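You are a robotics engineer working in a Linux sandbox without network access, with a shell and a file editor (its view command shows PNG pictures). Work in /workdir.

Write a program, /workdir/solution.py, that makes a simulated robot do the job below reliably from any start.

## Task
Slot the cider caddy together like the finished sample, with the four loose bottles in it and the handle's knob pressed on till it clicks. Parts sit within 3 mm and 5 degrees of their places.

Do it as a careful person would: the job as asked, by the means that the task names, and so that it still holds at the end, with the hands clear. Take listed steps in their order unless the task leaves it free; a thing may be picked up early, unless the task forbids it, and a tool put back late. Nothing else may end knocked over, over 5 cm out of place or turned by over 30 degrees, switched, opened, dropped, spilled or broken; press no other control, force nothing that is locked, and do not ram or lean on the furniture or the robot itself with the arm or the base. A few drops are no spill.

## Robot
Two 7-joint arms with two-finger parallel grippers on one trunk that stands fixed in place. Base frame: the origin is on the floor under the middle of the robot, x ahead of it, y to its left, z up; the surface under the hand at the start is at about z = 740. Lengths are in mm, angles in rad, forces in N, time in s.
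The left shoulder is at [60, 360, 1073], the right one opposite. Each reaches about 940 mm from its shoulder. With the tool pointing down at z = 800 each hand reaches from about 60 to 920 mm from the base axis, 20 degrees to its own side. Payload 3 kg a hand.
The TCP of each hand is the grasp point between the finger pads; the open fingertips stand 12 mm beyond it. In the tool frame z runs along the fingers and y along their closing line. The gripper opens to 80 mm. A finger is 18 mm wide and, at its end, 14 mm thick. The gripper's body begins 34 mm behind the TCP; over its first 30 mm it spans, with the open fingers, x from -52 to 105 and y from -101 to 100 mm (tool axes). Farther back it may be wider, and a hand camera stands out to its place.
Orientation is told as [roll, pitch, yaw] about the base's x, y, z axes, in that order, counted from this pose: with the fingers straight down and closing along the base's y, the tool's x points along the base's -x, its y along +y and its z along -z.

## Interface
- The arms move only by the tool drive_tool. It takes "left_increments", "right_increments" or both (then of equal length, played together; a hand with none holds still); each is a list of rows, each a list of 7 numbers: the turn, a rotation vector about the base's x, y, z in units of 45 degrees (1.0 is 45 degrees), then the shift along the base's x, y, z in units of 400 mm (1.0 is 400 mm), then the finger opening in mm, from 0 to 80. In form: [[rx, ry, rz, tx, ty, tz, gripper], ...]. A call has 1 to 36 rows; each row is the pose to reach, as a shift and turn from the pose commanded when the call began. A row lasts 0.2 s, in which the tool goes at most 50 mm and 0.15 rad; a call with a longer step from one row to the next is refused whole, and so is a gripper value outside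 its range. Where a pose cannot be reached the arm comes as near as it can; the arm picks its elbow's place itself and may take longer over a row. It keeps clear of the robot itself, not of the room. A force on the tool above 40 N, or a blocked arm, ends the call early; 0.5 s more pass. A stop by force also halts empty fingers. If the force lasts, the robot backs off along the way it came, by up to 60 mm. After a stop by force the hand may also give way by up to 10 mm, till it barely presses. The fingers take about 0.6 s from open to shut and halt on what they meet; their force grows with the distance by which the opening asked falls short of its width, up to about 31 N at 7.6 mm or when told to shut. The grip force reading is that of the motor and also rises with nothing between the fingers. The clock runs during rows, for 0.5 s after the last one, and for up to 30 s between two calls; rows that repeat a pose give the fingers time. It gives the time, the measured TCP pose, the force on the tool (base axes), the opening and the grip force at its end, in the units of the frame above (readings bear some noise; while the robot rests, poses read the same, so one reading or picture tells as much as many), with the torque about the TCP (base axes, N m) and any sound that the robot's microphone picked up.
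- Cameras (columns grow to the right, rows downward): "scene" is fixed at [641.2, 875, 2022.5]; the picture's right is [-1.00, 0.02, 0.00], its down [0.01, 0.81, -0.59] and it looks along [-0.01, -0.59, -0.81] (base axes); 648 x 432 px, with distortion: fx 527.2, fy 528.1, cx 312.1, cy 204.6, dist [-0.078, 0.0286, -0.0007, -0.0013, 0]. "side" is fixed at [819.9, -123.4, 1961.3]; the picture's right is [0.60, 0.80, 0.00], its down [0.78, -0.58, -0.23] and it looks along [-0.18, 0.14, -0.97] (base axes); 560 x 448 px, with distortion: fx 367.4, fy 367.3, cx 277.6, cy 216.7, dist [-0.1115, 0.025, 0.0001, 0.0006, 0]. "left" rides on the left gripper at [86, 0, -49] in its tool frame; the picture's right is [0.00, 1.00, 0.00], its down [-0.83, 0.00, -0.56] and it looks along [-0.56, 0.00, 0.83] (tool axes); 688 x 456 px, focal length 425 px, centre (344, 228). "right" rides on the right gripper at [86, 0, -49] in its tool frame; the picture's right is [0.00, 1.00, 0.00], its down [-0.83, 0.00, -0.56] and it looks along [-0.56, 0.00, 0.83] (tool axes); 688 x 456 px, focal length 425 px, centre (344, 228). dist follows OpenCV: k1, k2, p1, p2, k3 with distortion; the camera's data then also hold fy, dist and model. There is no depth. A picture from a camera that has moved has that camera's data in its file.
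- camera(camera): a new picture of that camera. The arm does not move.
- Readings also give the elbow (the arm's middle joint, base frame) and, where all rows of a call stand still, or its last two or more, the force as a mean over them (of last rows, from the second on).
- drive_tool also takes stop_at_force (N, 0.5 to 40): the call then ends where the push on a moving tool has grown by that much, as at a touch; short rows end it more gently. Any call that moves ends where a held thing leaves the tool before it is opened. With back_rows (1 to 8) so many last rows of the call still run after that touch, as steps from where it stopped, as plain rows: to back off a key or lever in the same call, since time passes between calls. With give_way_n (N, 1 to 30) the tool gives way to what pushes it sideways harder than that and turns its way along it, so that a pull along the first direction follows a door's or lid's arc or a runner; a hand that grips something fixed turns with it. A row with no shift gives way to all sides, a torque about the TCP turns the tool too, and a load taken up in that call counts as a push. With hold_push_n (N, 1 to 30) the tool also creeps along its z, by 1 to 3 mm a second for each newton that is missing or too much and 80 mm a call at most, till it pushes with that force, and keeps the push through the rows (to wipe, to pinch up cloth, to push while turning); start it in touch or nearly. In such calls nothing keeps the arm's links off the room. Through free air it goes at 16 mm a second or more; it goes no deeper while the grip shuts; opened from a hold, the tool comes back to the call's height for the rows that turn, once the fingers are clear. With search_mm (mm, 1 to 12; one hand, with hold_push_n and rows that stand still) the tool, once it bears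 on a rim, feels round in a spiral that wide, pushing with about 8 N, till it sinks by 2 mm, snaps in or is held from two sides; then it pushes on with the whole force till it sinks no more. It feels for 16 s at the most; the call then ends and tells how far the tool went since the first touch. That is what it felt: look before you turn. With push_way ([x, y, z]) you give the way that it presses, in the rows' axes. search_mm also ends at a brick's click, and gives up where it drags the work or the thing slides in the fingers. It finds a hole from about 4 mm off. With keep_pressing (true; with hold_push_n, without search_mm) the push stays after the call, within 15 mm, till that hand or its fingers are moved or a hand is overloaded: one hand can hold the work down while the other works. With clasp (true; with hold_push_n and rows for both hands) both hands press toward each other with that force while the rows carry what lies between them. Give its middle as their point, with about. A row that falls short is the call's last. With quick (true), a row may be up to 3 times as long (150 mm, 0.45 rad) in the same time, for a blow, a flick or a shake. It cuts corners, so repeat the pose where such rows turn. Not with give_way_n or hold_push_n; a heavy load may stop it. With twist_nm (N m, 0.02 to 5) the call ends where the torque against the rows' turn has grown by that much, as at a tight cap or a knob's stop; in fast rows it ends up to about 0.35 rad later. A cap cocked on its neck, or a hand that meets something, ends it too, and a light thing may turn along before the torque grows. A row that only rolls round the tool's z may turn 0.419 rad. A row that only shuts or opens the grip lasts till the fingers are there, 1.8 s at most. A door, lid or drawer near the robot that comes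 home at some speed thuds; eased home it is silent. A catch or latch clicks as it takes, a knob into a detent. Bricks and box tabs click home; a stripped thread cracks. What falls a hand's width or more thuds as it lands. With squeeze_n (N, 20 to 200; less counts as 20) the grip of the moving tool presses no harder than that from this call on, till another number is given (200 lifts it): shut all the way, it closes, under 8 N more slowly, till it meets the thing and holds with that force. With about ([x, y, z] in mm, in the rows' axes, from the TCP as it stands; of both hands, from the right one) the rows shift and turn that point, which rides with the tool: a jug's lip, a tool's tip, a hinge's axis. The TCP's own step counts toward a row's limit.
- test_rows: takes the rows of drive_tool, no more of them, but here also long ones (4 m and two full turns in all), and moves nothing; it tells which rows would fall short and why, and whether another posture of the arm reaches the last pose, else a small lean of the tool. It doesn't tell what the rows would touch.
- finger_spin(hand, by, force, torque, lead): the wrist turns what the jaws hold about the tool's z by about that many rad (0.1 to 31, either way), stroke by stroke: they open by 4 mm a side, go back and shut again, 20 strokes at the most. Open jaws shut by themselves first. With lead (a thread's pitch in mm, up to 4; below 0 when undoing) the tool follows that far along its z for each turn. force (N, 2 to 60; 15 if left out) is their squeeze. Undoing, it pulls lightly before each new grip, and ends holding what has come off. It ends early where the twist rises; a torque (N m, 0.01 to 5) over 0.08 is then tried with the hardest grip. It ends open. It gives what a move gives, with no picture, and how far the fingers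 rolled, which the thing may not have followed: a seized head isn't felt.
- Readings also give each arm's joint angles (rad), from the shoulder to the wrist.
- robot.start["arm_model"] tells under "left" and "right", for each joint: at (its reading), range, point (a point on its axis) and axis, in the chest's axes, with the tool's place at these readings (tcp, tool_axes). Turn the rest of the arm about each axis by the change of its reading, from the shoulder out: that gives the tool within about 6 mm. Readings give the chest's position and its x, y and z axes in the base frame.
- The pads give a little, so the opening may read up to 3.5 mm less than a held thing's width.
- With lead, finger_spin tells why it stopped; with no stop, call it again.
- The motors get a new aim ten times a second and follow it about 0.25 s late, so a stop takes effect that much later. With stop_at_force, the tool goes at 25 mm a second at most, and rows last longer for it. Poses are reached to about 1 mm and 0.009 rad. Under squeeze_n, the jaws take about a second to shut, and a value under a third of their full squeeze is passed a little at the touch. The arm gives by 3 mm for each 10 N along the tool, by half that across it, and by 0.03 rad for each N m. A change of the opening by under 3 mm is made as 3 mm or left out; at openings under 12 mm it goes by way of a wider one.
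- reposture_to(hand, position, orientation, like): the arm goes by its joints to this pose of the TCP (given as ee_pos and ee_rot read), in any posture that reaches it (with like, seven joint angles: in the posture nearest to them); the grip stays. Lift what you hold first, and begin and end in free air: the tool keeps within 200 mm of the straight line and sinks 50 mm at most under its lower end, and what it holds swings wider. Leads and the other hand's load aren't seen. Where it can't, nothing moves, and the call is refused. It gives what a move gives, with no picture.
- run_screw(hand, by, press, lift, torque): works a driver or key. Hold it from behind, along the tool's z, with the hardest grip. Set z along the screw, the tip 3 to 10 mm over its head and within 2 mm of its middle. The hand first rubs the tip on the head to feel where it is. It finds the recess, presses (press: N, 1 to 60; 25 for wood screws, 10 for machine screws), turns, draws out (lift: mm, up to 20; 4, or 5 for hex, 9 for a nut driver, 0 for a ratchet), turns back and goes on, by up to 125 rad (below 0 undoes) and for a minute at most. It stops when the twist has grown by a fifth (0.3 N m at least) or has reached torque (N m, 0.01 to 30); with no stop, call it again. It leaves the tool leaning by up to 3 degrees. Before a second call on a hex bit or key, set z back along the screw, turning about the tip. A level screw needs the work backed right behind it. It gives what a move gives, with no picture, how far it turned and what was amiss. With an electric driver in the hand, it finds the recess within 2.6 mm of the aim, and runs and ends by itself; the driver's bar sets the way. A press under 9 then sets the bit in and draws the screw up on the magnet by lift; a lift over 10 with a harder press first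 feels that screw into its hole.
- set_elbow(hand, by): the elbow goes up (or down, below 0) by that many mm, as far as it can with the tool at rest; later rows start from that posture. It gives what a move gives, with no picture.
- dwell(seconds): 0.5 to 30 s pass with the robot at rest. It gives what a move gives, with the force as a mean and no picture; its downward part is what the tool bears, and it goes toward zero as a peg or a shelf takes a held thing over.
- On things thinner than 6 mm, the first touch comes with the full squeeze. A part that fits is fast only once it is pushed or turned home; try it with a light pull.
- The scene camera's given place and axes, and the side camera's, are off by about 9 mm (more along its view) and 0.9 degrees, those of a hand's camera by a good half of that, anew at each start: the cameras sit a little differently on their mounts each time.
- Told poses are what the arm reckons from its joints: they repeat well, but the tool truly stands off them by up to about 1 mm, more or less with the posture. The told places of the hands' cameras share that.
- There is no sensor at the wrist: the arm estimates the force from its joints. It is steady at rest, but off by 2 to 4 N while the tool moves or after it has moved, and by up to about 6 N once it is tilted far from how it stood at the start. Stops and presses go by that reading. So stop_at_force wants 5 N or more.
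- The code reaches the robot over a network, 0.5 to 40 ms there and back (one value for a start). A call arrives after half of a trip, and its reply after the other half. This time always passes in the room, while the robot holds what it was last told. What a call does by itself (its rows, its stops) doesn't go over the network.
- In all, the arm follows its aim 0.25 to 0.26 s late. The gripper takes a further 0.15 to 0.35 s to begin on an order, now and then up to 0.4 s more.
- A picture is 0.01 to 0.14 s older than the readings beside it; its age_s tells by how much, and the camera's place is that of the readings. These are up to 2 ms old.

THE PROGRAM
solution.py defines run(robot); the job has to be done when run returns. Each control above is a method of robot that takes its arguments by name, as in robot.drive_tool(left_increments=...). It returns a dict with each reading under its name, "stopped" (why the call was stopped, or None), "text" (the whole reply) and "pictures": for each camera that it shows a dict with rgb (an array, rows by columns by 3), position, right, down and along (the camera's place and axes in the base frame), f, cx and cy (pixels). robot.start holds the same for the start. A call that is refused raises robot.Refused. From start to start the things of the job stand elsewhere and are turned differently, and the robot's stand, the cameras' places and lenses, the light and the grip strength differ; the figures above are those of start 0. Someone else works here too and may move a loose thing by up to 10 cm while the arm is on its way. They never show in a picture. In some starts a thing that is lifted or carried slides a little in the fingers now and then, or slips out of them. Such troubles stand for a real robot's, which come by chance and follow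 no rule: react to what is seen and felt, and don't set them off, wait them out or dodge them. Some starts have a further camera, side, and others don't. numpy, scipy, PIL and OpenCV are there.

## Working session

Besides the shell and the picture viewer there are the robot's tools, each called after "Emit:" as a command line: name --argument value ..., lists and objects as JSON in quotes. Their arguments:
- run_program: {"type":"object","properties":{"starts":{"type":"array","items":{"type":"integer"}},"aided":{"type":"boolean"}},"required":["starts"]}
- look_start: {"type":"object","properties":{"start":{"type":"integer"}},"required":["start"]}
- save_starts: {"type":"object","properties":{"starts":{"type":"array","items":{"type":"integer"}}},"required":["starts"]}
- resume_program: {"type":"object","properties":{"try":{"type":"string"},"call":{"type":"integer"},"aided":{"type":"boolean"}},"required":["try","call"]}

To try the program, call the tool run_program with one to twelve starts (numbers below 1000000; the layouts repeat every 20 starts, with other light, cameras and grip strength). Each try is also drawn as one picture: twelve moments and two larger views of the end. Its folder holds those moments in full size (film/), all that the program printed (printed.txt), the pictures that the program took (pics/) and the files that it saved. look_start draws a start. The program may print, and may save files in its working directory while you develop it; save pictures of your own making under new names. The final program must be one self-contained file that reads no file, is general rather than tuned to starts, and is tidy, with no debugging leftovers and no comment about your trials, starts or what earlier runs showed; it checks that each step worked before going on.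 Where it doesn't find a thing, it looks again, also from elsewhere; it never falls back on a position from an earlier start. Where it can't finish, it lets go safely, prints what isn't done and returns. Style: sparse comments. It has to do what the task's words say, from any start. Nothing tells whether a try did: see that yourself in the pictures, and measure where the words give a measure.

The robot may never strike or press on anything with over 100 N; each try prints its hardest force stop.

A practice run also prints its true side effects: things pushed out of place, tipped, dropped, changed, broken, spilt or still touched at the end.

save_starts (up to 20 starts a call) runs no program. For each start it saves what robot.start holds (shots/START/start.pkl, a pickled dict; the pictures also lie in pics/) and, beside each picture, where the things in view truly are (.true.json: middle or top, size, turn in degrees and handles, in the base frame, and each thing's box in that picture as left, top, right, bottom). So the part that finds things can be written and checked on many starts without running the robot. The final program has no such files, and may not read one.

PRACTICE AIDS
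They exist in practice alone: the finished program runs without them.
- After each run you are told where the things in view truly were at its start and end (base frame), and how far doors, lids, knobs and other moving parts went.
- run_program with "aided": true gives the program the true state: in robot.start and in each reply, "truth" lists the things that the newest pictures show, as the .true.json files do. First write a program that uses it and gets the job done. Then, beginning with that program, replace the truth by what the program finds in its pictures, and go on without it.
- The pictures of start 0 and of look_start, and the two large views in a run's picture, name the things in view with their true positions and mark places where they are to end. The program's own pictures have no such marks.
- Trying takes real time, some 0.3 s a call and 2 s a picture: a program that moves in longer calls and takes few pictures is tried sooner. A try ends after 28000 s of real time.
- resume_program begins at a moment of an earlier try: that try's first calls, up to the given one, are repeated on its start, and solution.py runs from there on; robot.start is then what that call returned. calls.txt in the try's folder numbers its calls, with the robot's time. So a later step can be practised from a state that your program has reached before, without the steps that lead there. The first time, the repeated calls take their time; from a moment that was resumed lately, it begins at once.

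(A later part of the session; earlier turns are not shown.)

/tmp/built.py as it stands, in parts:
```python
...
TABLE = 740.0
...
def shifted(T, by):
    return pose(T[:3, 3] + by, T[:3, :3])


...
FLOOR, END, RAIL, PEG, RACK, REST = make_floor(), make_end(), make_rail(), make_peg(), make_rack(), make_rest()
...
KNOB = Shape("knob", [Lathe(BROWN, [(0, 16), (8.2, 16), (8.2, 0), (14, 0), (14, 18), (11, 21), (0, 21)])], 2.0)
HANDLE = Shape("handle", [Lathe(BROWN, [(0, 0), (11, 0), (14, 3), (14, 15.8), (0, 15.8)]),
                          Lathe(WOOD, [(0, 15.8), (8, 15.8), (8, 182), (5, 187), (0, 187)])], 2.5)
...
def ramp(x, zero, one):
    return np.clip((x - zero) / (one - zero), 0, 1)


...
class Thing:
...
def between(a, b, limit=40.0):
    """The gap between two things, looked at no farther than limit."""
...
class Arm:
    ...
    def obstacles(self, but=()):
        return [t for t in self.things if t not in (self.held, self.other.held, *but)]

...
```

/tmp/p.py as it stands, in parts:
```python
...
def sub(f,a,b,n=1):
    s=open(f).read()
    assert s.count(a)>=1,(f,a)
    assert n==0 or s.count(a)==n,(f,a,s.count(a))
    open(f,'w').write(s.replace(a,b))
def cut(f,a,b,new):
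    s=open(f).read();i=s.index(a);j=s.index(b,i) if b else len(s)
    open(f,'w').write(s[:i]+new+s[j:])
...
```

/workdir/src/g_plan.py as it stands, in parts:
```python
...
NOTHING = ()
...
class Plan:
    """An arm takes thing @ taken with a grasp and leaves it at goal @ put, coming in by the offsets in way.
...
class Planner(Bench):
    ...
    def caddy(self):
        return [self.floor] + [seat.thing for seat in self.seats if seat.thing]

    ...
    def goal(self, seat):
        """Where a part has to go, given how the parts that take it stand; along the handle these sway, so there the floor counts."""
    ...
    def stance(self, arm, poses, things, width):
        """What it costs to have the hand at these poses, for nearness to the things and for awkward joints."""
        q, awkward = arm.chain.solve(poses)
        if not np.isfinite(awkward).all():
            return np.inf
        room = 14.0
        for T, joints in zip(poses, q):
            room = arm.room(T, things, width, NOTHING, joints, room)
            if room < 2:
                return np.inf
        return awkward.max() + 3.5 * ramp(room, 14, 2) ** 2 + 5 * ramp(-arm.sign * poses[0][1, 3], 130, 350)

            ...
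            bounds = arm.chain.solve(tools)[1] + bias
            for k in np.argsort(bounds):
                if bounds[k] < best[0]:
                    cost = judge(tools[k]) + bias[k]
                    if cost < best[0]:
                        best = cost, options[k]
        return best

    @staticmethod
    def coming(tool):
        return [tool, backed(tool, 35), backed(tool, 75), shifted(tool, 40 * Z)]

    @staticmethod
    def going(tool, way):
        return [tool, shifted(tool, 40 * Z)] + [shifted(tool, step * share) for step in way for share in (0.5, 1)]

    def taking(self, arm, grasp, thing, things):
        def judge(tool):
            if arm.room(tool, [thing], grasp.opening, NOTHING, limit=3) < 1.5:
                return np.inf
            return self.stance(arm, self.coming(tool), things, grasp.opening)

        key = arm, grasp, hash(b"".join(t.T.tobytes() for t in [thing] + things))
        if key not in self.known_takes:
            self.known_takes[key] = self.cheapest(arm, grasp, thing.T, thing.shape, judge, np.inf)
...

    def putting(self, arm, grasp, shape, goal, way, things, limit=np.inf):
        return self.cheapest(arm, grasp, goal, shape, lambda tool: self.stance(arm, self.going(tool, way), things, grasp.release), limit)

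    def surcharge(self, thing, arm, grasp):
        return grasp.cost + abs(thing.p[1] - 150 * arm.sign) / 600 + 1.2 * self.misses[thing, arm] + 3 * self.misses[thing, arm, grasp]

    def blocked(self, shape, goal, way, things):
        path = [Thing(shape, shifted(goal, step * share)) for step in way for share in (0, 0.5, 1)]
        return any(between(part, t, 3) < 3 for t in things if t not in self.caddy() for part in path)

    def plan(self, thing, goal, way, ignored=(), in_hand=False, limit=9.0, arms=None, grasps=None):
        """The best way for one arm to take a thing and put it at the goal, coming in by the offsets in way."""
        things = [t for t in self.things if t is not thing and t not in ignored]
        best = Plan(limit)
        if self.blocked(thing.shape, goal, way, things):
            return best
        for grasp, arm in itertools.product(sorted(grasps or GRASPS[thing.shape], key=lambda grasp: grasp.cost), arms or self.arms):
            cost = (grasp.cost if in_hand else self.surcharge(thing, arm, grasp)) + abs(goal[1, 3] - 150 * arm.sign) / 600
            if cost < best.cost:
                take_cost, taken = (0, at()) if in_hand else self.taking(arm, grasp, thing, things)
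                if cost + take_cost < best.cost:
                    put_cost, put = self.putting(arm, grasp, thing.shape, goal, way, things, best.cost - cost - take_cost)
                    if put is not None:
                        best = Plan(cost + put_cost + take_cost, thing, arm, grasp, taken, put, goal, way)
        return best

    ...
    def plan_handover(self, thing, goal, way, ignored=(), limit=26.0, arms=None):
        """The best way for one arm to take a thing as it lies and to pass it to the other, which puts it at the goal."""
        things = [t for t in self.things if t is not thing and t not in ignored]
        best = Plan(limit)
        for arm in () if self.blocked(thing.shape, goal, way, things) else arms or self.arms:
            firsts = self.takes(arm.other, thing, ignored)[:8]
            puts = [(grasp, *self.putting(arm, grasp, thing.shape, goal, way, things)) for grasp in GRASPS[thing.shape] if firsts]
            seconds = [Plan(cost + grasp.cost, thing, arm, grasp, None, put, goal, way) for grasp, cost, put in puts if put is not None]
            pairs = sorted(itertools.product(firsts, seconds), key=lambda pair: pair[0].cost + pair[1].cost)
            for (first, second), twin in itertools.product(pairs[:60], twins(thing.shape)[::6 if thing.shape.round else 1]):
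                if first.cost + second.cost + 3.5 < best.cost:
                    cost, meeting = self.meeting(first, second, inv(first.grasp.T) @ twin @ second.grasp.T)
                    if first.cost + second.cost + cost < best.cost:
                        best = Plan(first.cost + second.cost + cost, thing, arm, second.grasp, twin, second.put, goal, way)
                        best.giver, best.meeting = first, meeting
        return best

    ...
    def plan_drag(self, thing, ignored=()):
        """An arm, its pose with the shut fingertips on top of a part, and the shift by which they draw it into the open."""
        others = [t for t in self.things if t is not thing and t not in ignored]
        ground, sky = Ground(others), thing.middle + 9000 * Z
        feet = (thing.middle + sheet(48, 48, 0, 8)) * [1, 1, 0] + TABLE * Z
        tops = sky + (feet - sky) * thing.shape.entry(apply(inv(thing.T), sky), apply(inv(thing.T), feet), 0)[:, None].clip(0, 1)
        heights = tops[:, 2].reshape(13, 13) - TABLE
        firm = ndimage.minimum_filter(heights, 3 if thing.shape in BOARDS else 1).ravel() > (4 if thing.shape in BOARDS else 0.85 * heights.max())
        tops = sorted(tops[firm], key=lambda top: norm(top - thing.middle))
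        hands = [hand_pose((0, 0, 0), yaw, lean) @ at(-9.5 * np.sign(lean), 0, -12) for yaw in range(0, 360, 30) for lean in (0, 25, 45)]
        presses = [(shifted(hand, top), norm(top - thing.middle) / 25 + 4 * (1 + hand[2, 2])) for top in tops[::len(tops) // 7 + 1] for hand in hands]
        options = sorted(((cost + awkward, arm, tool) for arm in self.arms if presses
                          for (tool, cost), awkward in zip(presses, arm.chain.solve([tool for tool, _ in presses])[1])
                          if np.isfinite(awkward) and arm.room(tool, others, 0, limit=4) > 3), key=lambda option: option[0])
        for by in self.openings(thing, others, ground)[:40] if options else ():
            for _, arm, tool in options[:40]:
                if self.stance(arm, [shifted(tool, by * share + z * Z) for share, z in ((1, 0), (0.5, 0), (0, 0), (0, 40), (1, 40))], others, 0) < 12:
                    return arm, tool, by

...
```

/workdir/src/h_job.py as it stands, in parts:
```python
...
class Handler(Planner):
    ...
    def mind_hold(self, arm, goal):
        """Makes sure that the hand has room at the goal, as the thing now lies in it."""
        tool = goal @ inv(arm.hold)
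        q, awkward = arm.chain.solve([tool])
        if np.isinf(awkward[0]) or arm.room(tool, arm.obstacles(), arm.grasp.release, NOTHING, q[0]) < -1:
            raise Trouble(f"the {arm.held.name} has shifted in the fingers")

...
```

```bash
cd /workdir && cat src/c0_colour.py src/c_vision.py; cat hooks.py; cat e5.py; sed -n 280,318p src/g_plan.py
```

```text
def ramp(x, zero, one):
    return np.clip((x - zero) / (one - zero), 0, 1)


def classify(rgb):
    """For each pixel how well it suits each colour of the kit, with the table taken as grey."""
    logs = np.log(rgb + 6)
    red, blue, light = logs[..., 0] - logs[..., 1], logs[..., 2] - logs[..., 1], logs[..., 1]
    white = np.array([0.03, -0.11, 5.0])
    for spread_ in (0.12, 0.06):
        table = (np.hypot(red - white[0], blue - white[1]) < spread_) & (light > 4.1) & (light < 5.5)
        if table.mean() > 0.03:
            white = np.array([np.median(c[table][::7]) for c in (red, blue, light)], np.float32)
    cast = ramp(light, 5.58, 5.35)
    red, blue, light = red - white[0] * cast, blue - white[1] * cast, light - white[2]
    chroma, hue = np.hypot(red, blue), np.degrees(np.arctan2(blue, red))
    out = np.zeros(rgb.shape[:2] + (6,), np.float32)
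    out[..., GREY] = ramp(chroma, 0.19, 0.11) * ramp(light, -1.1, -0.6)
    out[..., WOOD] = ramp(chroma, 0.12, 0.2) * ramp(hue, -82, -74) * ramp(hue, -38, -48) * ramp(light, -1.7, -0.9)
    out[..., BLUE] = ramp(0.55 * blue - 0.8 * red, 0.12, 0.25)
    out[..., GREEN] = ramp(chroma, 0.2, 0.35) * ramp(hue, -135, -120) * ramp(hue, -82, -89)
    out[..., BROWN] = ramp(red, 0.06, 0.18) * np.maximum(ramp(hue, -72, -60) * ramp(light, -0.4, -0.85), ramp(hue, -48, -40))
    out[..., GOLD] = ramp(chroma, 0.14, 0.25) * ramp(hue, -100, -92) * ramp(hue, -66, -74)
    return out


# ---------------------------------------------------------------- seeing

class Thing:
    def __init__(self, shape, T):
        self.shape, self.T = shape, T

    @property
    def name(self):
        return self.shape.name

    @property
    def p(self):
        return self.T[:3, 3]

    @property
    def middle(self):
        return apply(self.T, self.shape.middle)

    @property
    def hull(self):
        return apply(self.T, self.shape.hull)

    @property
    def lowest(self):
        return self.hull[:, 2].min()

    def distance(self, points):
        return self.shape.distance(apply(inv(self.T), points))


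def restore_poses(poses):
    for thing, T in poses.items():
        thing.T = T


def fingers(shape, tool, width):
    return [Thing(shape, tool @ at(yaw=yaw) @ at(y=width / 2)) for yaw in (0, 180)]


class Mount:
    """How a camera truly sits against its told place."""

    def __init__(self):
        self.T = np.eye(4)


class Eye:
    """A hand's camera with the tool at some pose; hands are the parts of the robot that it may see."""

    def __init__(self, tool, mount, hands):
        self.told, self.mount, self.slack, self.hands = tool @ LENS, mount, np.eye(4), hands
        self.f, self.centre, self.size = np.array([425.0, 425.0]), np.array([343.5, 227.5]), np.array([688, 456])

    @property
    def T(self):
        return self.told @ self.mount.T @ self.slack

    def project(self, points):
        q = apply(inv(self.T), points)
        return q[..., :2] / np.maximum(q[..., 2:], 1.0) * self.f + self.centre

    def rays(self, pixels):
        flat = (np.asarray(pixels, float) - self.centre) / self.f
        return np.concatenate([flat, np.ones_like(flat[..., :1])], -1) @ self.T[:3, :3].T

    def inside(self, pixels, rim=2):
        return np.all((pixels > rim) & (pixels < self.size - 1 - rim), -1)

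    def faces(self, thing):
        q = apply(inv(self.T), thing.middle)
        return np.all(np.abs(q[:2]) < (q[2] + 2 * thing.shape.radius) * self.size / 2 / self.f + thing.shape.radius)

    def cover(self, things, grow=0):
        """The pixels that these things take up."""
        mask = np.zeros(self.size[::-1], np.uint8)
        for thing in things:
            corners = apply(thing.T, thing.shape.corners)
            pixels = self.project(corners)
            if ((corners - self.T[:3, 3]) @ self.T[:3, 2]).min() > 10 and self.inside(pixels, -100).any():
                for patch in np.split(np.round(pixels).astype(np.int32), thing.shape.cuts):
                    cv2.fillPoly(mask, [patch], 1)
        return cv2.dilate(mask, np.ones((2 * grow + 1, 2 * grow + 1), np.uint8)) > 0

    def first(self, points, things, short=1.0):
        """For each point the index of the nearest thing in front of it (or -1), and the share of the way to it."""
        eye = self.T[:3, 3]
        best, index = np.ones(len(points)), np.full(len(points), -1)
        length = norm(points - eye, axis=1)
        ways = (points - eye) / length[:, None]
        for k, thing in enumerate(things):
            to = thing.middle - eye
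            near = np.flatnonzero((norm(np.cross(ways, to), axis=1) < thing.shape.radius) & (ways @ to - thing.shape.radius < length))
            if len(near):
                back = inv(thing.T)
                t = thing.shape.entry(apply(back, eye), apply(back, points[near]), short)
                closer = t < best[near]
                best[near[closer]], index[near[closer]] = t[closer], k
        return index, best


class View(Eye):
    def __init__(self, picture, tool, mount, hands):
        axes = Rotation.from_matrix(np.array([picture["right"], picture["down"], picture["along"]]).T).as_matrix()
        super().__init__(pose(tool[:3, 3], axes @ LENS[:3, :3].T), mount, hands)
        smooth = cv2.GaussianBlur(picture["rgb"].astype(np.float32), (0, 0), 0.6)
        self.smooth = (smooth * 256).astype(np.uint16)
        self.classes = [(layer * 255).astype(np.uint8) for layer in np.moveaxis(classify(smooth), -1, 0)]
        self.f = np.array([picture["f"], picture.get("fy", picture["f"])])
        self.centre = np.array([picture["cx"], picture["cy"]]) - 0.5
        self.size = np.array(smooth.shape[1::-1])

    def shade(self, colour):
        return self.classes[colour] / np.float32(255)


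def sample(image, pixels):
    flat = pixels.reshape(-1, 2).astype(np.float32)
    padded = np.resize(flat, (-(-len(flat) // 256), 256, 2))
    values = cv2.remap(image, padded, None, cv2.INTER_LINEAR, borderMode=cv2.BORDER_REPLICATE)
    return values.reshape(padded.size // 2, -1)[:len(flat)].reshape(*pixels.shape[:-1], -1)


class Edges:
    """The edge points of a thing that a view should show, and where the picture has them."""

    def __init__(self, view, thing, others, reach):
        shape, self.view, self.thing = thing.shape, view, thing
        eye = apply(inv(thing.T), view.T[:3, 3])
        ways = unit(eye - shape.points)
        face1, face2 = np.sum(ways * shape.n1, 1), np.sum(ways * shape.n2, 1)
        rim = (face1 > 0) != (face2 > 0)
        world = apply(thing.T, shape.points)
        pixels = view.project(world)
        ahead = (world - view.T[:3, 3]) @ view.T[:3, 2] > 30
        index = np.flatnonzero((rim | (shape.crease & (np.minimum(face1, face2) > 0.1))) & ahead & view.inside(pixels, 4))
        if len(index):
            lifted = shape.points[index] + 0.4 * unit(shape.n1[index] + shape.n2[index])
            index = index[view.first(apply(thing.T, lifted), [thing] + others + view.hands)[0] < 0]
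        along = view.project(apply(thing.T, shape.points[index] + 0.5 * shape.tangents[index])) - pixels[index]
        keep = norm(along, axis=1) > 0.1
        index, along = index[keep], unit(along[keep])
        self.index, self.points, self.count = index, shape.points[index], len(index)
        self.rim = rim[index]
        if not self.count:
            self.normals, self.targets, self.weights = np.zeros((0, 2)), np.zeros((0, 2)), np.zeros(0)
            return
        pixels, normals = pixels[index], along[:, ::-1] * [1, -1]
        outward = view.project(apply(thing.T, self.points + 0.5 * (shape.n1 + shape.n2)[index])) - pixels
        normals *= np.where(np.sum(outward * normals, 1) < 0, -1, 1)[:, None]
        self.normals = normals
        self.match(pixels, along, shape.colours[index], reach)

    def match(self, pixels, along, colours, reach):
        offsets = np.arange(-reach - 3, reach + 3.1, 0.5)
        line = pixels[:, None] + offsets[:, None] * self.normals[:, None]
        profile = np.mean([sample(self.view.smooth, line + k * along[:, None]) for k in (-1.5, 0, 1.5)], 0) / 256
        rows = np.arange(self.count)
        own = sum(sample(self.view.classes[c], line)[..., 0] / 255 * (colours == c)[:, None] for c in set(colours))
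        slope = norm(profile[:, 2:] - profile[:, :-2], axis=2)
        level = np.sqrt(profile[:, 6:-6].mean(2) / 128 + 0.15)
        left, here, right = slope[:, 4:-6], slope[:, 5:-5], slope[:, 6:-4]
        inner, outer = np.maximum(own[:, 1:-11], own[:, 3:-9]), own[:, 11:-1]
        likely = np.where(self.rim[:, None], (self.thing.shape.sheen + inner) * (1.3 - outer), 0.03 + np.minimum(inner, outer))
        strength = np.minimum(here / level, 25) * likely * ((here >= left) & (here > right))
        offsets = offsets[6:-6]
        pick = np.argmax(strength * np.exp(-0.5 * (offsets / (0.7 * reach)) ** 2), 1)
        a, b, c = left[rows, pick], here[rows, pick], right[rows, pick]
        offset = offsets[pick] + 0.25 * np.clip((a - c) / np.minimum(a - 2 * b + c, -1e-6), -1, 1)
        self.targets = pixels + offset[:, None] * self.normals
        self.weights = np.clip((strength[rows, pick] - 2.0) / 8, 0, 1) * np.where(self.rim, 1.0, 0.5)

    def residuals(self):
        return np.sum((self.view.project(apply(self.thing.T, self.points)) - self.targets) * self.normals, 1)

    def slopes(self):
        """How the residuals change with a step of the thing and with a step of the camera."""
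        to_camera = inv(self.view.T) @ self.thing.T
        q = apply(to_camera, self.points)
        n = self.normals * self.view.f
        g = np.c_[n, -np.sum(n * q[:, :2], 1) / q[:, 2]] / q[:, 2:]
        local = g @ to_camera[:3, :3]
        return np.c_[local, np.cross(self.points, local)], -np.c_[g, np.cross(q, g)]


def spread(shift, tilt=None, z=None, yaw=None):
    degrees = [tilt, tilt, tilt if yaw is None else yaw]
    return np.r_[shift, shift, shift if z is None else z, rad(degrees)]


def carried(A):
    """Turns a small step of a frame into the step of a frame that stands at A in it."""
    R = A[:3, :3].T
    return np.block([[R, -R @ np.cross(np.eye(3), A[:3, 3])], [np.zeros((3, 3)), R]])


def fit(free, views, others=(), reaches=(8, 5, 3, 2), groups=(), mounts=(), slack=None):
    """Moves the things in free (thing: spread of its pose) till their edges lie on those of the views.

    A group (things, frame, spread) also moves as one; slack (view: spread) lets single pictures shift.
    Returns for each thing the share of its outline that was found and the number of outline points.
    """
    spreads = {**free, **{mount: spread(6, 0.6, 9) for mount in mounts}, **(slack or {}), **{k: g[2] for k, g in enumerate(groups)}}
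    for view in slack or ():
        view.slack = np.eye(4)
    place = {owner: slice(6 * k, 6 * k + 6) for k, owner in enumerate(spreads)}
    stiffness = np.concatenate(list(spreads.values())) ** -2.0
    total = np.zeros(len(stiffness))
    links = {thing: [(thing, np.eye(6))] + [(k, carried(inv(frame) @ thing.T))
                                            for k, (members, frame, _) in enumerate(groups) if thing in members] for thing in free}
    scene = list(free) + [o for o in others if o not in free]
    for reach in reaches:
        sets = [Edges(view, thing, [o for o in scene if o is not thing], reach) for view in views for thing in free if view.faces(thing)]
        sets = [e for e in sets if e.count]
        for scale in (0.5 * reach, 0.3 * reach, max(0.15 * reach, 0.5)):
            H, b = np.diag(stiffness), stiffness * total
            for e in sets:
                r = e.residuals()
                w = e.weights / (1 + (r / scale) ** 2) ** 2 / max(scale, 1.0) ** 2 * min(1.0, 100 / e.count)
                by_thing, by_camera = e.slopes()
                parts = [(place[owner], by_thing @ A) for owner, A in links[e.thing]]
                parts += [(place[owner], by_camera) for owner in (e.view.mount, e.view) if owner in place]
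                for i, Ji in parts:
                    b[i] += Ji.T @ (w * r)
                    for j, Jj in parts:
                        H[i, j] += Ji.T @ (w[:, None] * Jj)
            step = -np.linalg.solve(H, b)
            total += step
            for k, (members, frame, _) in enumerate(groups):
                change = nudged(frame, step[place[k]]) @ inv(frame)
                for thing in members:
                    thing.T = trued(change @ thing.T)
            for owner in (*free, *mounts):
                owner.T = nudged(owner.T, step[place[owner]])
            for view in slack or ():
                view.slack = nudged(view.slack, step[place[view]])
    quality = {}
    for thing in free:
        found = [((np.abs(e.residuals()) < 1.2) & (e.weights > 0.1))[e.rim] for e in sets if e.thing is thing]
        found = np.concatenate(found) if found else np.zeros(0)
        quality[thing] = (found.mean() if len(found) else 0.0, len(found))
    return quality


import pickle as _pk, time as _time, traceback as _tb
class _Log:
    def __init__(s,r): s._r=r; s.start=r.start; s.Refused=r.Refused; s.log=[('start',{},s._slim(r.start))]; s.pics=0
    def _slim(s,o): return {k:(v if k!='pictures' else {c:{a:b for a,b in p.items() if a!='rgb'} for c,p in v.items()}) for k,v in o.items()}
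    def __getattr__(s,n):
        def f(**k):
            try: o=getattr(s._r,n)(**k)
            except s.Refused as e:
                s.log.append((n,dict(k,why=str(e)),None)); raise
            s.log.append((n,k,s._slim(o)))
            if n=='camera': s.pics+=1
            elif n!='test_rows':
                ex=[(x+' '+str(o[x]))[:150] for x in o if not x.startswith(('left_','right_','chest')) and 'joints allow' not in x and x not in('stopped','text','time_s','truth','pictures','arm_model') and 'changed by as much' not in str(o[x])]
                if ex: note('  REPLY',len(s.log)-1,ex)
            return o
        return f
_SH={s.name:s for s in (FLOOR,END,RAIL,PEG,RACK,REST,LOWER,UPPER,HOLDER,KNOB,HANDLE,BOTTLE)}
def dump(b,tag):
    r=b.left.robot;ix=lambda t:None if t is None else b.things.index(t)
    _pk.dump(([(t.name,t.T) for t in b.things],{a.side:a.mount.T for a in b.arms},b.outline),open(tag+'.pkl','wb'))
    _pk.dump(dict(calls=len(r.log)-1+_BASE[0],start={k:r.start[k] for k in('arm_model','chest position','chest axes')},floor=ix(b.floor),site=b.site,laid=b.laid,inspected=b.inspected,
        slide=[(ix(t),T) for t,T in b.to_slide.items()],seats=[ix(s.thing) for s in b.seats],sample=[ix(t) for t in b.sample],
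        arms=[(a.aim,a.opening,a.T,a.width,a.q) for a in b.arms]),open(tag+'.meta','wb'))
_BASE=[0]
def restore(robot,state):
    (th,ms,ol),meta=state;_BASE[0]=meta['calls']
    robot.start={**meta['start'],**{k:v for k,v in robot.start.items() if k!='arm_model'}}
    for h in('left','right'): robot.start.setdefault(h+'_ee_pos',[0,0,0]);robot.start.setdefault(h+'_ee_rot',[0,0,0]);robot.start.setdefault(h+'_force',[0,0,0]);robot.start.setdefault(h+'_width',0);robot.start.setdefault(h+'_joint angles',[0]*7)
    b=Job(robot);b.things+=[Thing(_SH[n],np.array(T)) for n,T in th];b.outline=np.array(ol,np.float32);b.sample=[b.things[k] for k in meta['sample']]
    for a,(aim,op,T,w,q) in zip(b.arms,meta['arms']): a.mount.T=np.array(ms[a.side]);a.opening=op;a.aim=np.array(aim);a.T=np.array(T);a.width=w;a.q=np.array(q)
    b.floor=b.things[meta.get('floor') or 0];b.site=None if meta['site'] is None else np.array(meta['site']);b.laid=meta['laid'];b.inspected=meta['inspected']
    b.to_slide={b.things[k]:np.array(T) for k,T in meta['slide']}
    for s,k in zip(b.seats,meta['seats']): s.thing=None if k is None else b.things[k]
    return b
_advance=Job.advance;_STEP=[0]
def _adv(b):
    r=b.left.robot;_STEP[0]+=1
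    if not (b.left.held or b.right.held): dump(b,'s%02d'%_STEP[0])
    note('--- step',_STEP[0],'call',len(r.log)-1+_BASE[0],'pic',r.pics,'cpu',round(_time.process_time()))
    return _advance(b)
Job.advance=_adv
_snap=Arm.snap
def _sn(a):
    v=_snap(a);v.pic=a.robot.pics-1;return v
Arm.snap=_sn
_hunt=Handler.hunt;_HN=[0]
def _h(b,thing,views,area):
    _HN[0]+=1;note('hunt',_HN[0],thing.name,thing.middle,'pics',[v.pic for v in views],'call',len(b.left.robot.log)-1+_BASE[0])
    _pk.dump(dict(thing=(thing.name,thing.T),things=[(t.name,t.T) for t in b.things],pics=[v.pic for v in views],area=area,mounts={a.side:a.mount.T for a in b.arms},outline=b.outline,
        hunches=[b.goal(s) for s in b.open_seats() if s.shape is thing.shape]),open('h%02d.pkl'%_HN[0],'wb'))
    return _hunt(b,thing,views,area)
Handler.hunt=_h
_move=Arm.move;_DROPPED=set();_RNG=[None]
def _mv(a,*w,speed=36.0,opening=None):
    P=globals().get('INJECT',{})
    if a.held and speed==30 and a.held not in _DROPPED and P:
        if _RNG[0] is None: _RNG[0]=np.random.default_rng(int(_time.time()*1000)%2**31)
        _DROPPED.add(a.held)
        if _RNG[0].random()<P.get(a.held.shape,0):
            poses=a.paced(w,speed);k=int(_RNG[0].uniform(.05,1)*len(poses));t=a.held
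            if k>0: a.drive(poses[:k])
            note('INJECT',t.name,t.middle,'low',round(t.lowest-TABLE),'call',len(a.robot.log)-1+_BASE[0])
            a.held=None;a.opening=min(80,a.width+12);a.drive((poses[k:]+poses[-1:]*3)[:3])
            raise Slipped(t)
    return _move(a,*w,speed=speed,opening=opening)
Arm.move=_mv
_init=Trouble.__init__
def _tinit(s,*a):
    Exception.__init__(s,*a);note('  raise',*a,[f.name for f in _tb.extract_stack()[-7:-1]])
Trouble.__init__=_tinit
_run=run
def run(robot):
    r=_Log(robot);NOTE_FILE[0]=open('notes.txt','w')
    try: _run(r)
    except Exception: print(_tb.format_exc()[-900:])
    finally: _pk.dump(r.log,open('log.pkl','wb'))
# e5.py run start tag : why the open seat has no plan, from a real state
from mock import *
def real(run,st,tag):
    d=f'/workdir/runs/{run:03d}_start{st}/';w=pickle.load(open(d+tag+'.pkl','rb'));meta=pickle.load(open(d+tag+'.meta','rb'))
    j,r=mjob(st%20);del j.things[:];j.things+=[Thing(SH[n],T) for n,T in w[0]];j.outline=w[2];j.sample=[j.things[k] for k in meta['sample']]
    j.floor=j.things[meta['floor'] or 0];j.site=meta['site'];j.laid=meta['laid'];j.inspected=meta['inspected']
    for s,k in zip(j.seats,meta['seats']): s.thing=None if k is None else j.things[k]
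    for a in j.arms: a.chain=Chain(meta['start']['arm_model'][a.side],pose(meta['start']['chest position'],np.array(meta['start']['chest axes']).T),a.sign)
    return j
if __name__=='__main__':
  j=real(int(sys.argv[1]),int(sys.argv[2]),sys.argv[3])
  for seat in j.open_seats()[:1]:
    goal,way=j.goal(seat),j.way(seat);print(seat.shape.name,goal[:3,3],'site',j.site[:3,3],heading(j.site),'floor',j.floor.p,heading(j.floor.T))
    for t in j.loose(seat.shape):
        things=[x for x in j.things if x is not t];path=[Thing(seat.shape,shifted(goal,step*sh)) for step in way for sh in (0,.5,1)]
        print('blocked',[(x.name,round(min(between(p,x,9) for p in path),1)) for x in things if x not in j.caddy() and min(between(p,x,9) for p in path)<9])
        for a in j.arms_for(seat):
            for g in GRASPS[seat.shape]:
                print(a.side,g.T[:3,2],'take %.1f'%j.taking(a,g,t,things)[0],'put %.1f'%j.putting(a,g,seat.shape,goal,way,things)[0])
  cv2.imwrite(f'v/a{sys.argv[2]}.png',top(j,S=.55))
                    if put is not None:
                        best = Plan(cost + put_cost + take_cost, thing, arm, grasp, taken, put, goal, way)
        return best

    def takes(self, arm, thing, ignored=()):
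        """Every way for an arm to take a thing as it lies, the best first."""
        things = [t for t in self.things if t is not thing and t not in ignored]
        options = [(grasp, *self.taking(arm, grasp, thing, things)) for grasp in all_grasps(thing.shape)]
        return sorted((Plan(cost + self.surcharge(thing, arm, grasp), thing, arm, grasp, taken)
                       for grasp, cost, taken in options if taken is not None), key=lambda plan: plan.cost)

    def meeting(self, first, second, relative):
        """Where the giving hand waits for the taking one, which stands at relative to it; and the cost of that."""
        giver, taker, thing = first.arm, second.arm, first.thing
        hand = giver.body(at(), first.grasp.release, NOTHING)
        spare = min(between(a, b, 16) for by in (0, 30, -30) for a in hand
                    for b in taker.body(backed(relative, by) if by >= 0 else at(z=-by) @ relative, second.grasp.opening, NOTHING))
        if spare < 3:
            return np.inf, None
        turns = [hand_pose((0, 0, 0), yaw - 90 * giver.sign, lean) @ at(yaw=twist)
                 for yaw in (-60, -30, 0, 30, 60) for lean in (0, 25, 45, 65, 85) for twist in range(0, 360, 30)]
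        turns = [T for T in turns if (T @ relative)[2, 2] < 0.1 and (T @ relative)[1, 2] * giver.sign > -0.2]
        if not turns:
            return np.inf, None

        def awkwardness(tools):
            return giver.chain.solve(tools)[1] + taker.chain.solve([T @ relative for T in tools])[1]

        easiest = np.argsort(awkwardness([shifted(T, (560, 0, 930)) for T in turns]))[:6]
        tools = [shifted(turns[k], p) for k in easiest for p in itertools.product((480, 560, 640), (-220, -110, 0, 110, 220), (860, 920, 980, 1050))]
        costs = awkwardness(tools) + [(T[2, 3] - TABLE) / 150 + 2 * ramp(norm((T - self.floor.T)[:2, 3]), 220, 120) for T in tools]
        things = [t for t in self.things if t is not thing]
        for k in np.argsort(costs)[:np.isfinite(costs).sum()]:
            T, their = tools[k], tools[k] @ relative
            paths = {giver: [T, backed(T, 75)], taker: [their, backed(their, 75)]}
            if (giver.room(T, things, load=(thing.shape, inv(first.grasp.T))) > 25
                    and all(self.stance(arm, path, things, 80) < 4 for arm, path in paths.items())):
                return costs[k] + 3 * ramp(spare, 16, 3), T
        return np.inf, None
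```

```bash
cd /workdir && cat > q.py <<'EOF'
from p import *
sub(G,"""            if room < 2:
                return np.inf
        return awkward.max() + 3.5 * ramp(room, 14, 2) ** 2 + 5""","""            if room < 0.3:
                return np.inf
        return awkward.max() + 3.5 * ramp(room, 14, 2) ** 2 + 8 * ramp(room, 2.2, 0.3) + 5""")
sub(G,"""    def putting(self, arm, grasp, shape, goal, way, things, limit=np.inf):
""","""    @staticmethod
    def firm(shape, goal, things):
        \"\"\"What a hand must keep clear of as it brings a part to the goal; the ends sway aside for the handle and its knob.\"\"\"
        threading = shape in (HANDLE, KNOB) and goal[2, 3] > TABLE + 100
        return [t for t in things if not (threading and t.shape is END)]

    def putting(self, arm, grasp, shape, goal, way, things, limit=np.inf):
        things = self.firm(shape, goal, things)
""")
cut(G,"    def blocked(","    def plan(self","""    def tightness(self, shape, goal, way, things):
        \"\"\"What it costs that a part comes near other things on its way in.\"\"\"
        path = [Thing(shape, shifted(goal, step * share)) for step in way for share in (0, 0.5, 1)]
        room = min((between(part, t, 10) for t in things if t not in self.caddy() for part in path), default=10)
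        return 4 * ramp(room, 10, 3) + 6 * ramp(room, 3, 0.5) if room > 0.5 else np.inf

""")
sub(G,"""        best = Plan(limit)
        if self.blocked(thing.shape, goal, way, things):
            return best
""","""        best, tight = Plan(limit), self.tightness(thing.shape, goal, way, things)
""")
sub(G,"self.surcharge(thing, arm, grasp)) + abs(goal[1, 3] - 150 * arm.sign) / 600","self.surcharge(thing, arm, grasp)) + abs(goal[1, 3] - 150 * arm.sign) / 600 + tight")
sub(G,"for arm in () if self.blocked(thing.shape, goal, way, things) else arms or self.arms:","for arm in () if self.tightness(thing.shape, goal, way, things) > 8 else arms or self.arms:")
sub(H,"""        if np.isinf(awkward[0]) or arm.room(tool, arm.obstacles(), arm.grasp.release, NOTHING, q[0]) < -1:""","""        things = self.firm(arm.held.shape, goal, arm.obstacles())
        if np.isinf(awkward[0]) or arm.room(tool, things, arm.grasp.release, NOTHING, q[0]) < -1:""")
EOF
python3 q.py && sed -i 's/^        firm = ndimage/        solid = ndimage/; s/tops\[firm\]/tops[solid]/' src/g_plan.py && grep -n "firm\|solid\b" src/g_plan.py; sh bexp.sh; cat mock.py; cat t.py; cat sum.sh; ls runs | tail -8; ls runs/021_start13 | head -40
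```

```text
138:    """Distances to the things, each taken as solid down to the table."""
259:    def firm(shape, goal, things):
265:        things = self.firm(shape, goal, things)
370:        solid = ndimage.minimum_filter(heights, 3 if thing.shape in BOARDS else 1).ravel() > (4 if thing.shape in BOARDS else 0.85 * heights.max())
371:        tops = sorted(tops[solid], key=lambda top: norm(top - thing.middle))
from dev import *
import traceback,warnings
warnings.simplefilter("ignore")
class Mock:
    class Refused(Exception): pass
    def __init__(s,st):
        s.start=pickle.load(open(f'/workdir/shots/{st}/start.pkl','rb'));s.o={k:v for k,v in s.start.items() if k.startswith(('left','right'))};s.n=0;s.t=0;s.cmd={}
    def setT(s,h,T):
        s.o[h+'_ee_pos']=T[:3,3].copy();s.o[h+'_ee_rot']=Rotation.from_matrix(T[:3,:3]@DOWN).as_euler('xyz')
        s.o[h+'_joint angles']=getattr(s.job,h).chain.solve([T])[0][0]
    def drive_tool(s,**k):
        s.n+=1
        for h in('left','right'):
            r=k.get(h+'_increments')
            if r:
                a=getattr(s.job,h);s.t+=len(r)*.2+.5;r=r[-1];T=pose(a.aim[:3,3]+np.array(r[3:6])*400,turn(np.array(r[:3])*np.pi/4)@a.aim[:3,:3]);s.setT(h,T)
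                s.o[h+'_width']=r[6] if r[6]>0 else getattr(a,'want',0)*(a.held is not None or a.width>0 and a.opening==0 and np.abs(r[:6]).max()<1e-6)
                if k.get('stop_at_force')==6 and a.held is None and r[6]==0 and r[5]<0: s.setT(h,shifted(T,3*Z));return dict(s.o,stopped='touch',text='')
        return dict(s.o,stopped=None,text='',heard='snap')
    def test_rows(s,**k): s.n+=1;return {'text':''}
    def set_elbow(s,**k): return dict(s.o,stopped=None,text='')
    def reposture_to(s,**k): return dict(s.o,stopped=None,text='')
class MJob(Job):
    def spot_check(s,thing,views): return 0,0
    def watch(s,*a,**k): return {t:(1,100) for t in s.things}
    def close_on(s,arm,thing,grasp): arm.want=grasp.width-1;return super().close_on(arm,thing,grasp)
    def watch_load(s,*a): pass
    def sits(s,seat): return True
    def advance(s):
        s.k=getattr(s,'k',0)+1;pickle.dump(([(t.name,t.T) for t in s.things],None,s.outline),open(f'/tmp/stuck{s.st}_{s.k}.pkl','wb'));return super().advance()
def mjob(st):
    r=Mock(st);j=MJob(r);r.job=j;j.st=st
    th,_,ol=pickle.load(open(f'/workdir/worlds/{st}.pkl','rb'))
    j.things+=[Thing(SH[n],T) for n,T in th];j.outline=ol;j.sample=j.things[1:16]
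    for a in j.arms:
        r.setT(a.side,a.home);a.read(r.o);a.aim=a.T;a.snap=(lambda a:lambda:Eye(a.T,a.mount,[]))(a)
    return j,r
def top(j,extra=(),S=.8):
    im=np.full((int(800*S),int(1400*S),3),255,np.uint8)
    px=lambda p:np.round(np.c_[(700-p[:,1])*S,(1150-p[:,0])*S]).astype(np.int32)
    cv2.polylines(im,[px(j.outline)],True,(0,0,0))
    ps=[(patch,t.shape.solids[0].colour) for t in j.things for patch in np.split(apply(t.T,t.shape.corners),t.shape.cuts)]
    for p,c in sorted(ps,key=lambda x:x[0][:,2].max()): cv2.fillPoly(im,[px(p)],PAL[min(c,5)].tolist())
    for p in extra:
        for q in px(p): cv2.circle(im,tuple(q.tolist()),1,(255,0,255),-1)
    return im
def why(e,n=3):
    tb=e.__traceback__
    while tb.tb_next: tb=tb.tb_next
    L=tb.tb_frame.f_locals
    if 'goal' not in L or not isinstance(L['self'],Arm): return
    a=L['self'];goal=L['goal'];print(a.T[:3,3],a.T[:3,2],goal[:3,3],goal[:3,2],a.chain.twist(a.T),a.chain.twist(goal))
    R=list(a.routes(goal))
    for route in [R[1],R[len(R)//2],R[-3]][:n]:
        path=[a.T]
        for T in route: path+=a.line(path[-1],T,18,7)
        q,aw=a.chain.solve(path);print([T[:3,3].round() for T in route],''.join('.' if np.isfinite(x) else 'X' for x in aw))
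        print(' '.join('%d'%a.room(T,a.obstacles(),L['width'],q=qq) for T,qq in zip(path,q)))
        print('apart',min(a.apart(T,qq,L['width']) for T,qq in zip(path,q)))
def endjob(run,st,tag='end'):
    import shutil
    th,_,ol=pickle.load(open(f'/workdir/runs/{run:03d}_start{st}/{tag}.pkl','rb'))
    j,r=mjob(st%20);del j.things[:];j.things+=[Thing(SH[n],T) for n,T in th];j.outline=ol;j.sample=j.things[1:16]
    j.floor=j.things[0];j.site=j.floor.T
    for s in j.seats:
        for t in j.loose(s.shape):
            if norm(t.middle-apply(j.floor.T@s.T,s.shape.middle))<6: s.thing=t;break
    return j,r
_mv=Arm.move
def _move(s,*w,**k):
    if s.held and len(w) and k.get('speed')==30: HI.append(int(max(Thing(s.held.shape,T@s.hold).lowest for T in w)-TABLE))
    return _mv(s,*w,**k)
HI=[];Arm.move=_move
from mock import *
import signal
class TO(BaseException): pass
def h(*a): raise TO('timeout')
signal.signal(signal.SIGALRM,h)
for s in map(int,sys.argv[1:]):
    j,r=mjob(s);t0=time.time()
    print('=====',s);signal.alarm(270)
    try: j.build()
    except (Trouble,Stuck,TO) as e:
        print("FAIL",e,[f.name for f in traceback.extract_tb(e.__traceback__)]);pickle.dump(([(t.name,t.T) for t in j.things],None,j.outline),open(f'/tmp/stuck{s}.pkl','wb'))
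    print('cpu %.0f'%(time.time()-t0),max(HI+[0]),'calls',r.n,'t %.0f'%r.t,flush=True)
    HI.clear();cv2.imwrite(f'v/m{s}.png',top(j))
grep -v -E "^(backed|centre|TROUBLE|/tmp|  reply|grip|touch|pushed|placed|no touch|press|inspect|click|site cost|watch|spot)" | awk '/^fill/{printf "%s:%s:%s ",substr($2,1,3),($3=="divider"?$4:$3),($3=="divider"?$5:$4);next}/^shift/{printf "[>%s %s %.1f] ",$2,$(NF-1),$NF;next}/^no watcher/{printf "(nw) ";next}/^=====/{printf "\n#%s ",$2;next}{print}' | cut -c1-420
020_start7
020_start8
021_start0
021_start13
021_start17
021_start2
021_start4
021_start7
calls.txt
film
film.png
log.pkl
notes.txt
pics
printed.txt
s01.meta
s01.pkl
s02.meta
s02.pkl
s03.meta
s03.pkl
s04.meta
s04.pkl
s05.meta
s05.pkl
s06.meta
s06.pkl
s07.meta
s07.pkl
s08.meta
s08.pkl
solution.py
```

```bash
cd /workdir && cat te.py; for s in 0 2 4 7; do echo "== $s"; python3 te.py 21 $s | tail -16; done; python3 e5.py 21 13 $(ls runs/021_start13/s*.pkl | tail -1 | xargs basename | cut -d. -f1) | head -12; python3 e5.py 21 17 $(ls runs/021_start17/s*.pkl | tail -1 | xargs basename | cut -d. -f1) | head
```

```text
# te.py run start [calls...] : true errors of the parts in the floor's frame (latest truth of each thing up to that call)
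import pickle,sys,numpy as np
def errors(log,upto):
    seen={}
    for n,kw,o in log[:upto+1]:
        if o and o.get('truth'):
            for t in o['truth']:
                key=t['name']
                L=seen.setdefault(key,[])
                L[:]=[x for x in L if np.linalg.norm(np.subtract(x['centre'],t['centre']))>25 or (key=='caddy divider' and abs(x['tilt']-t['tilt'])>90)]+[t]
    f=seen['caddy floor'][-1];a=np.radians(f['yaw']);
    if np.sin(a)<0: a+=np.pi
    R=np.array([[np.cos(a),np.sin(a),0],[-np.sin(a),np.cos(a),0],[0,0,1]]);c=np.r_[f['centre'][:2],740]
    nom={'caddy end':[(s*72.3,0,101.2) for s in(1,-1)],'caddy rail':[(0,s*69.2,75) for s in(1,-1)],'caddy divider':[(0,0,58)],'locking peg':[(s*88.9,0,29) for s in(1,-1)],
     'pear cider bottle':[(s*34.8,t*34.8,94) for s in(1,-1) for t in(1,-1)],'caddy handle':[(0.8,0,180)],'handle knob':[(-88.9,0,180)]}
    out=[]
    for name,ps in nom.items():
        for p in ps:
            best=[(R@(np.array(t['centre'])-c)-p,t) for t in seen.get(name,[])]
            for d,t in [b for b in best if np.linalg.norm(b[0])<14][-2 if name=='caddy divider' else -1:]:
                out.append('%s(%s) t%d'%(name.split()[-1][:4],' '.join('%.1f'%v for v in d),min(t['tilt']%90,-t['tilt']%90)))
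    return out
if __name__=='__main__':
    log=pickle.load(open('/workdir/runs/%03d_start%s/log.pkl'%(int(sys.argv[1]),sys.argv[2]),'rb'))
    for k in map(int,sys.argv[3:] or [len(log)]): print(k,*errors(log,k))
== 0
814 end(-1.3 -1.0 -0.2) t1 end(0.3 -0.0 -0.2) t0 rail(-0.0 -1.2 0.0) t0 rail(0.0 0.2 0.0) t0 divi(-1.0 -0.0 0.0) t0 divi(0.0 0.0 0.0) t0 peg(0.1 -1.0 1.0) t0 peg(-0.1 -0.0 1.0) t0 bott(-0.8 -0.8 0.0) t0 bott(-0.8 -0.2 0.0) t0 bott(-1.2 -0.8 0.0) t0 bott(1.8 -0.2 0.0) t0 hand(-1.8 -1.0 -1.0) t0 knob(-2.1 -0.0 -1.0) t0
== 2
758 end(1.4 0.3 -0.2) t0 end(0.5 1.0 -0.2) t1 rail(0.3 0.5 0.0) t0 rail(0.6 0.6 0.0) t0 divi(0.0 0.0 0.0) t0 divi(0.1 -1.0 0.0) t0 peg(1.0 -0.5 1.0) t0 peg(-0.9 -0.5 1.0) t0 bott(-0.1 -1.6 0.0) t0 bott(-1.5 -0.9 0.0) t0 bott(0.8 -1.2 0.0) t0 bott(1.3 -0.2 0.0) t0 hand(1.2 0.3 -1.0) t0 knob(0.9 0.8 -1.0) t0
== 4
786 end(-0.6 1.3 -0.2) t0 end(-0.2 0.6 -0.2) t0 rail(0.5 1.1 0.0) t0 rail(0.6 1.6 0.0) t0 divi(0.0 0.0 0.0) t0 divi(0.4 -0.9 0.0) t0 peg(1.1 -0.4 1.0) t0 peg(0.7 -1.0 1.0) t0 bott(-0.2 -1.9 0.0) t0 bott(-0.1 1.0 0.0) t0 bott(0.1 -1.0 0.0) t0 bott(0.1 -0.4 0.0) t0 hand(-0.3 1.3 -1.0) t0 knob(-0.1 0.9 -1.0) t0
== 7
1224 end(0.7 0.0 -0.2) t0 end(0.3 1.0 -0.2) t0 rail(1.0 -0.2 0.0) t0 rail(1.0 0.2 0.0) t0 divi(2.0 0.0 0.0) t0 divi(2.0 0.0 0.0) t0 peg(1.1 -1.0 1.0) t0 peg(-0.1 1.0 1.0) t0 bott(-0.8 0.2 0.0) t0 bott(-0.8 0.8 0.0) t0 bott(0.8 -1.8 0.0) t0 bott(-0.2 -0.2 0.0) t0 hand(1.2 0.0 -1.0) t0 knob(0.9 -0.0 -1.0) t0
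end [574.92 -32.94 739.76] site [621.62  24.87 740.22] 50.01483213060201 floor [621.38  22.46 739.74] 50.012243994526635
blocked [('holder', np.float64(2.0))]
left [ 0.  0. -1.] take inf put 0.0
left [ 0.26  0.   -0.97] take inf put 0.0
left [-0.26  0.   -0.97] take inf put 0.0
left [ 0.5   0.   -0.87] take 3.2 put 1.5
left [-0.5   0.   -0.87] take 3.7 put 1.0
right [ 0.  0. -1.] take 0.1 put 0.3
right [ 0.26  0.   -0.97] take 0.1 put 0.4
right [-0.26  0.   -0.97] take 0.5 put 0.2
right [ 0.5   0.   -0.87] take 0.6 put 0.4
right [-0.5   0.   -0.87] take 0.7 put 0.2
handle [548.75 121.65 919.88] site [574.61  31.   739.65] 105.99451276799307 floor [574.25  31.15 739.76] 105.85682439544362
blocked []
left [ 1.  0. -0.] take 0.3 put 1.0
left [-1.  0. -0.] take 1.4 put inf
```

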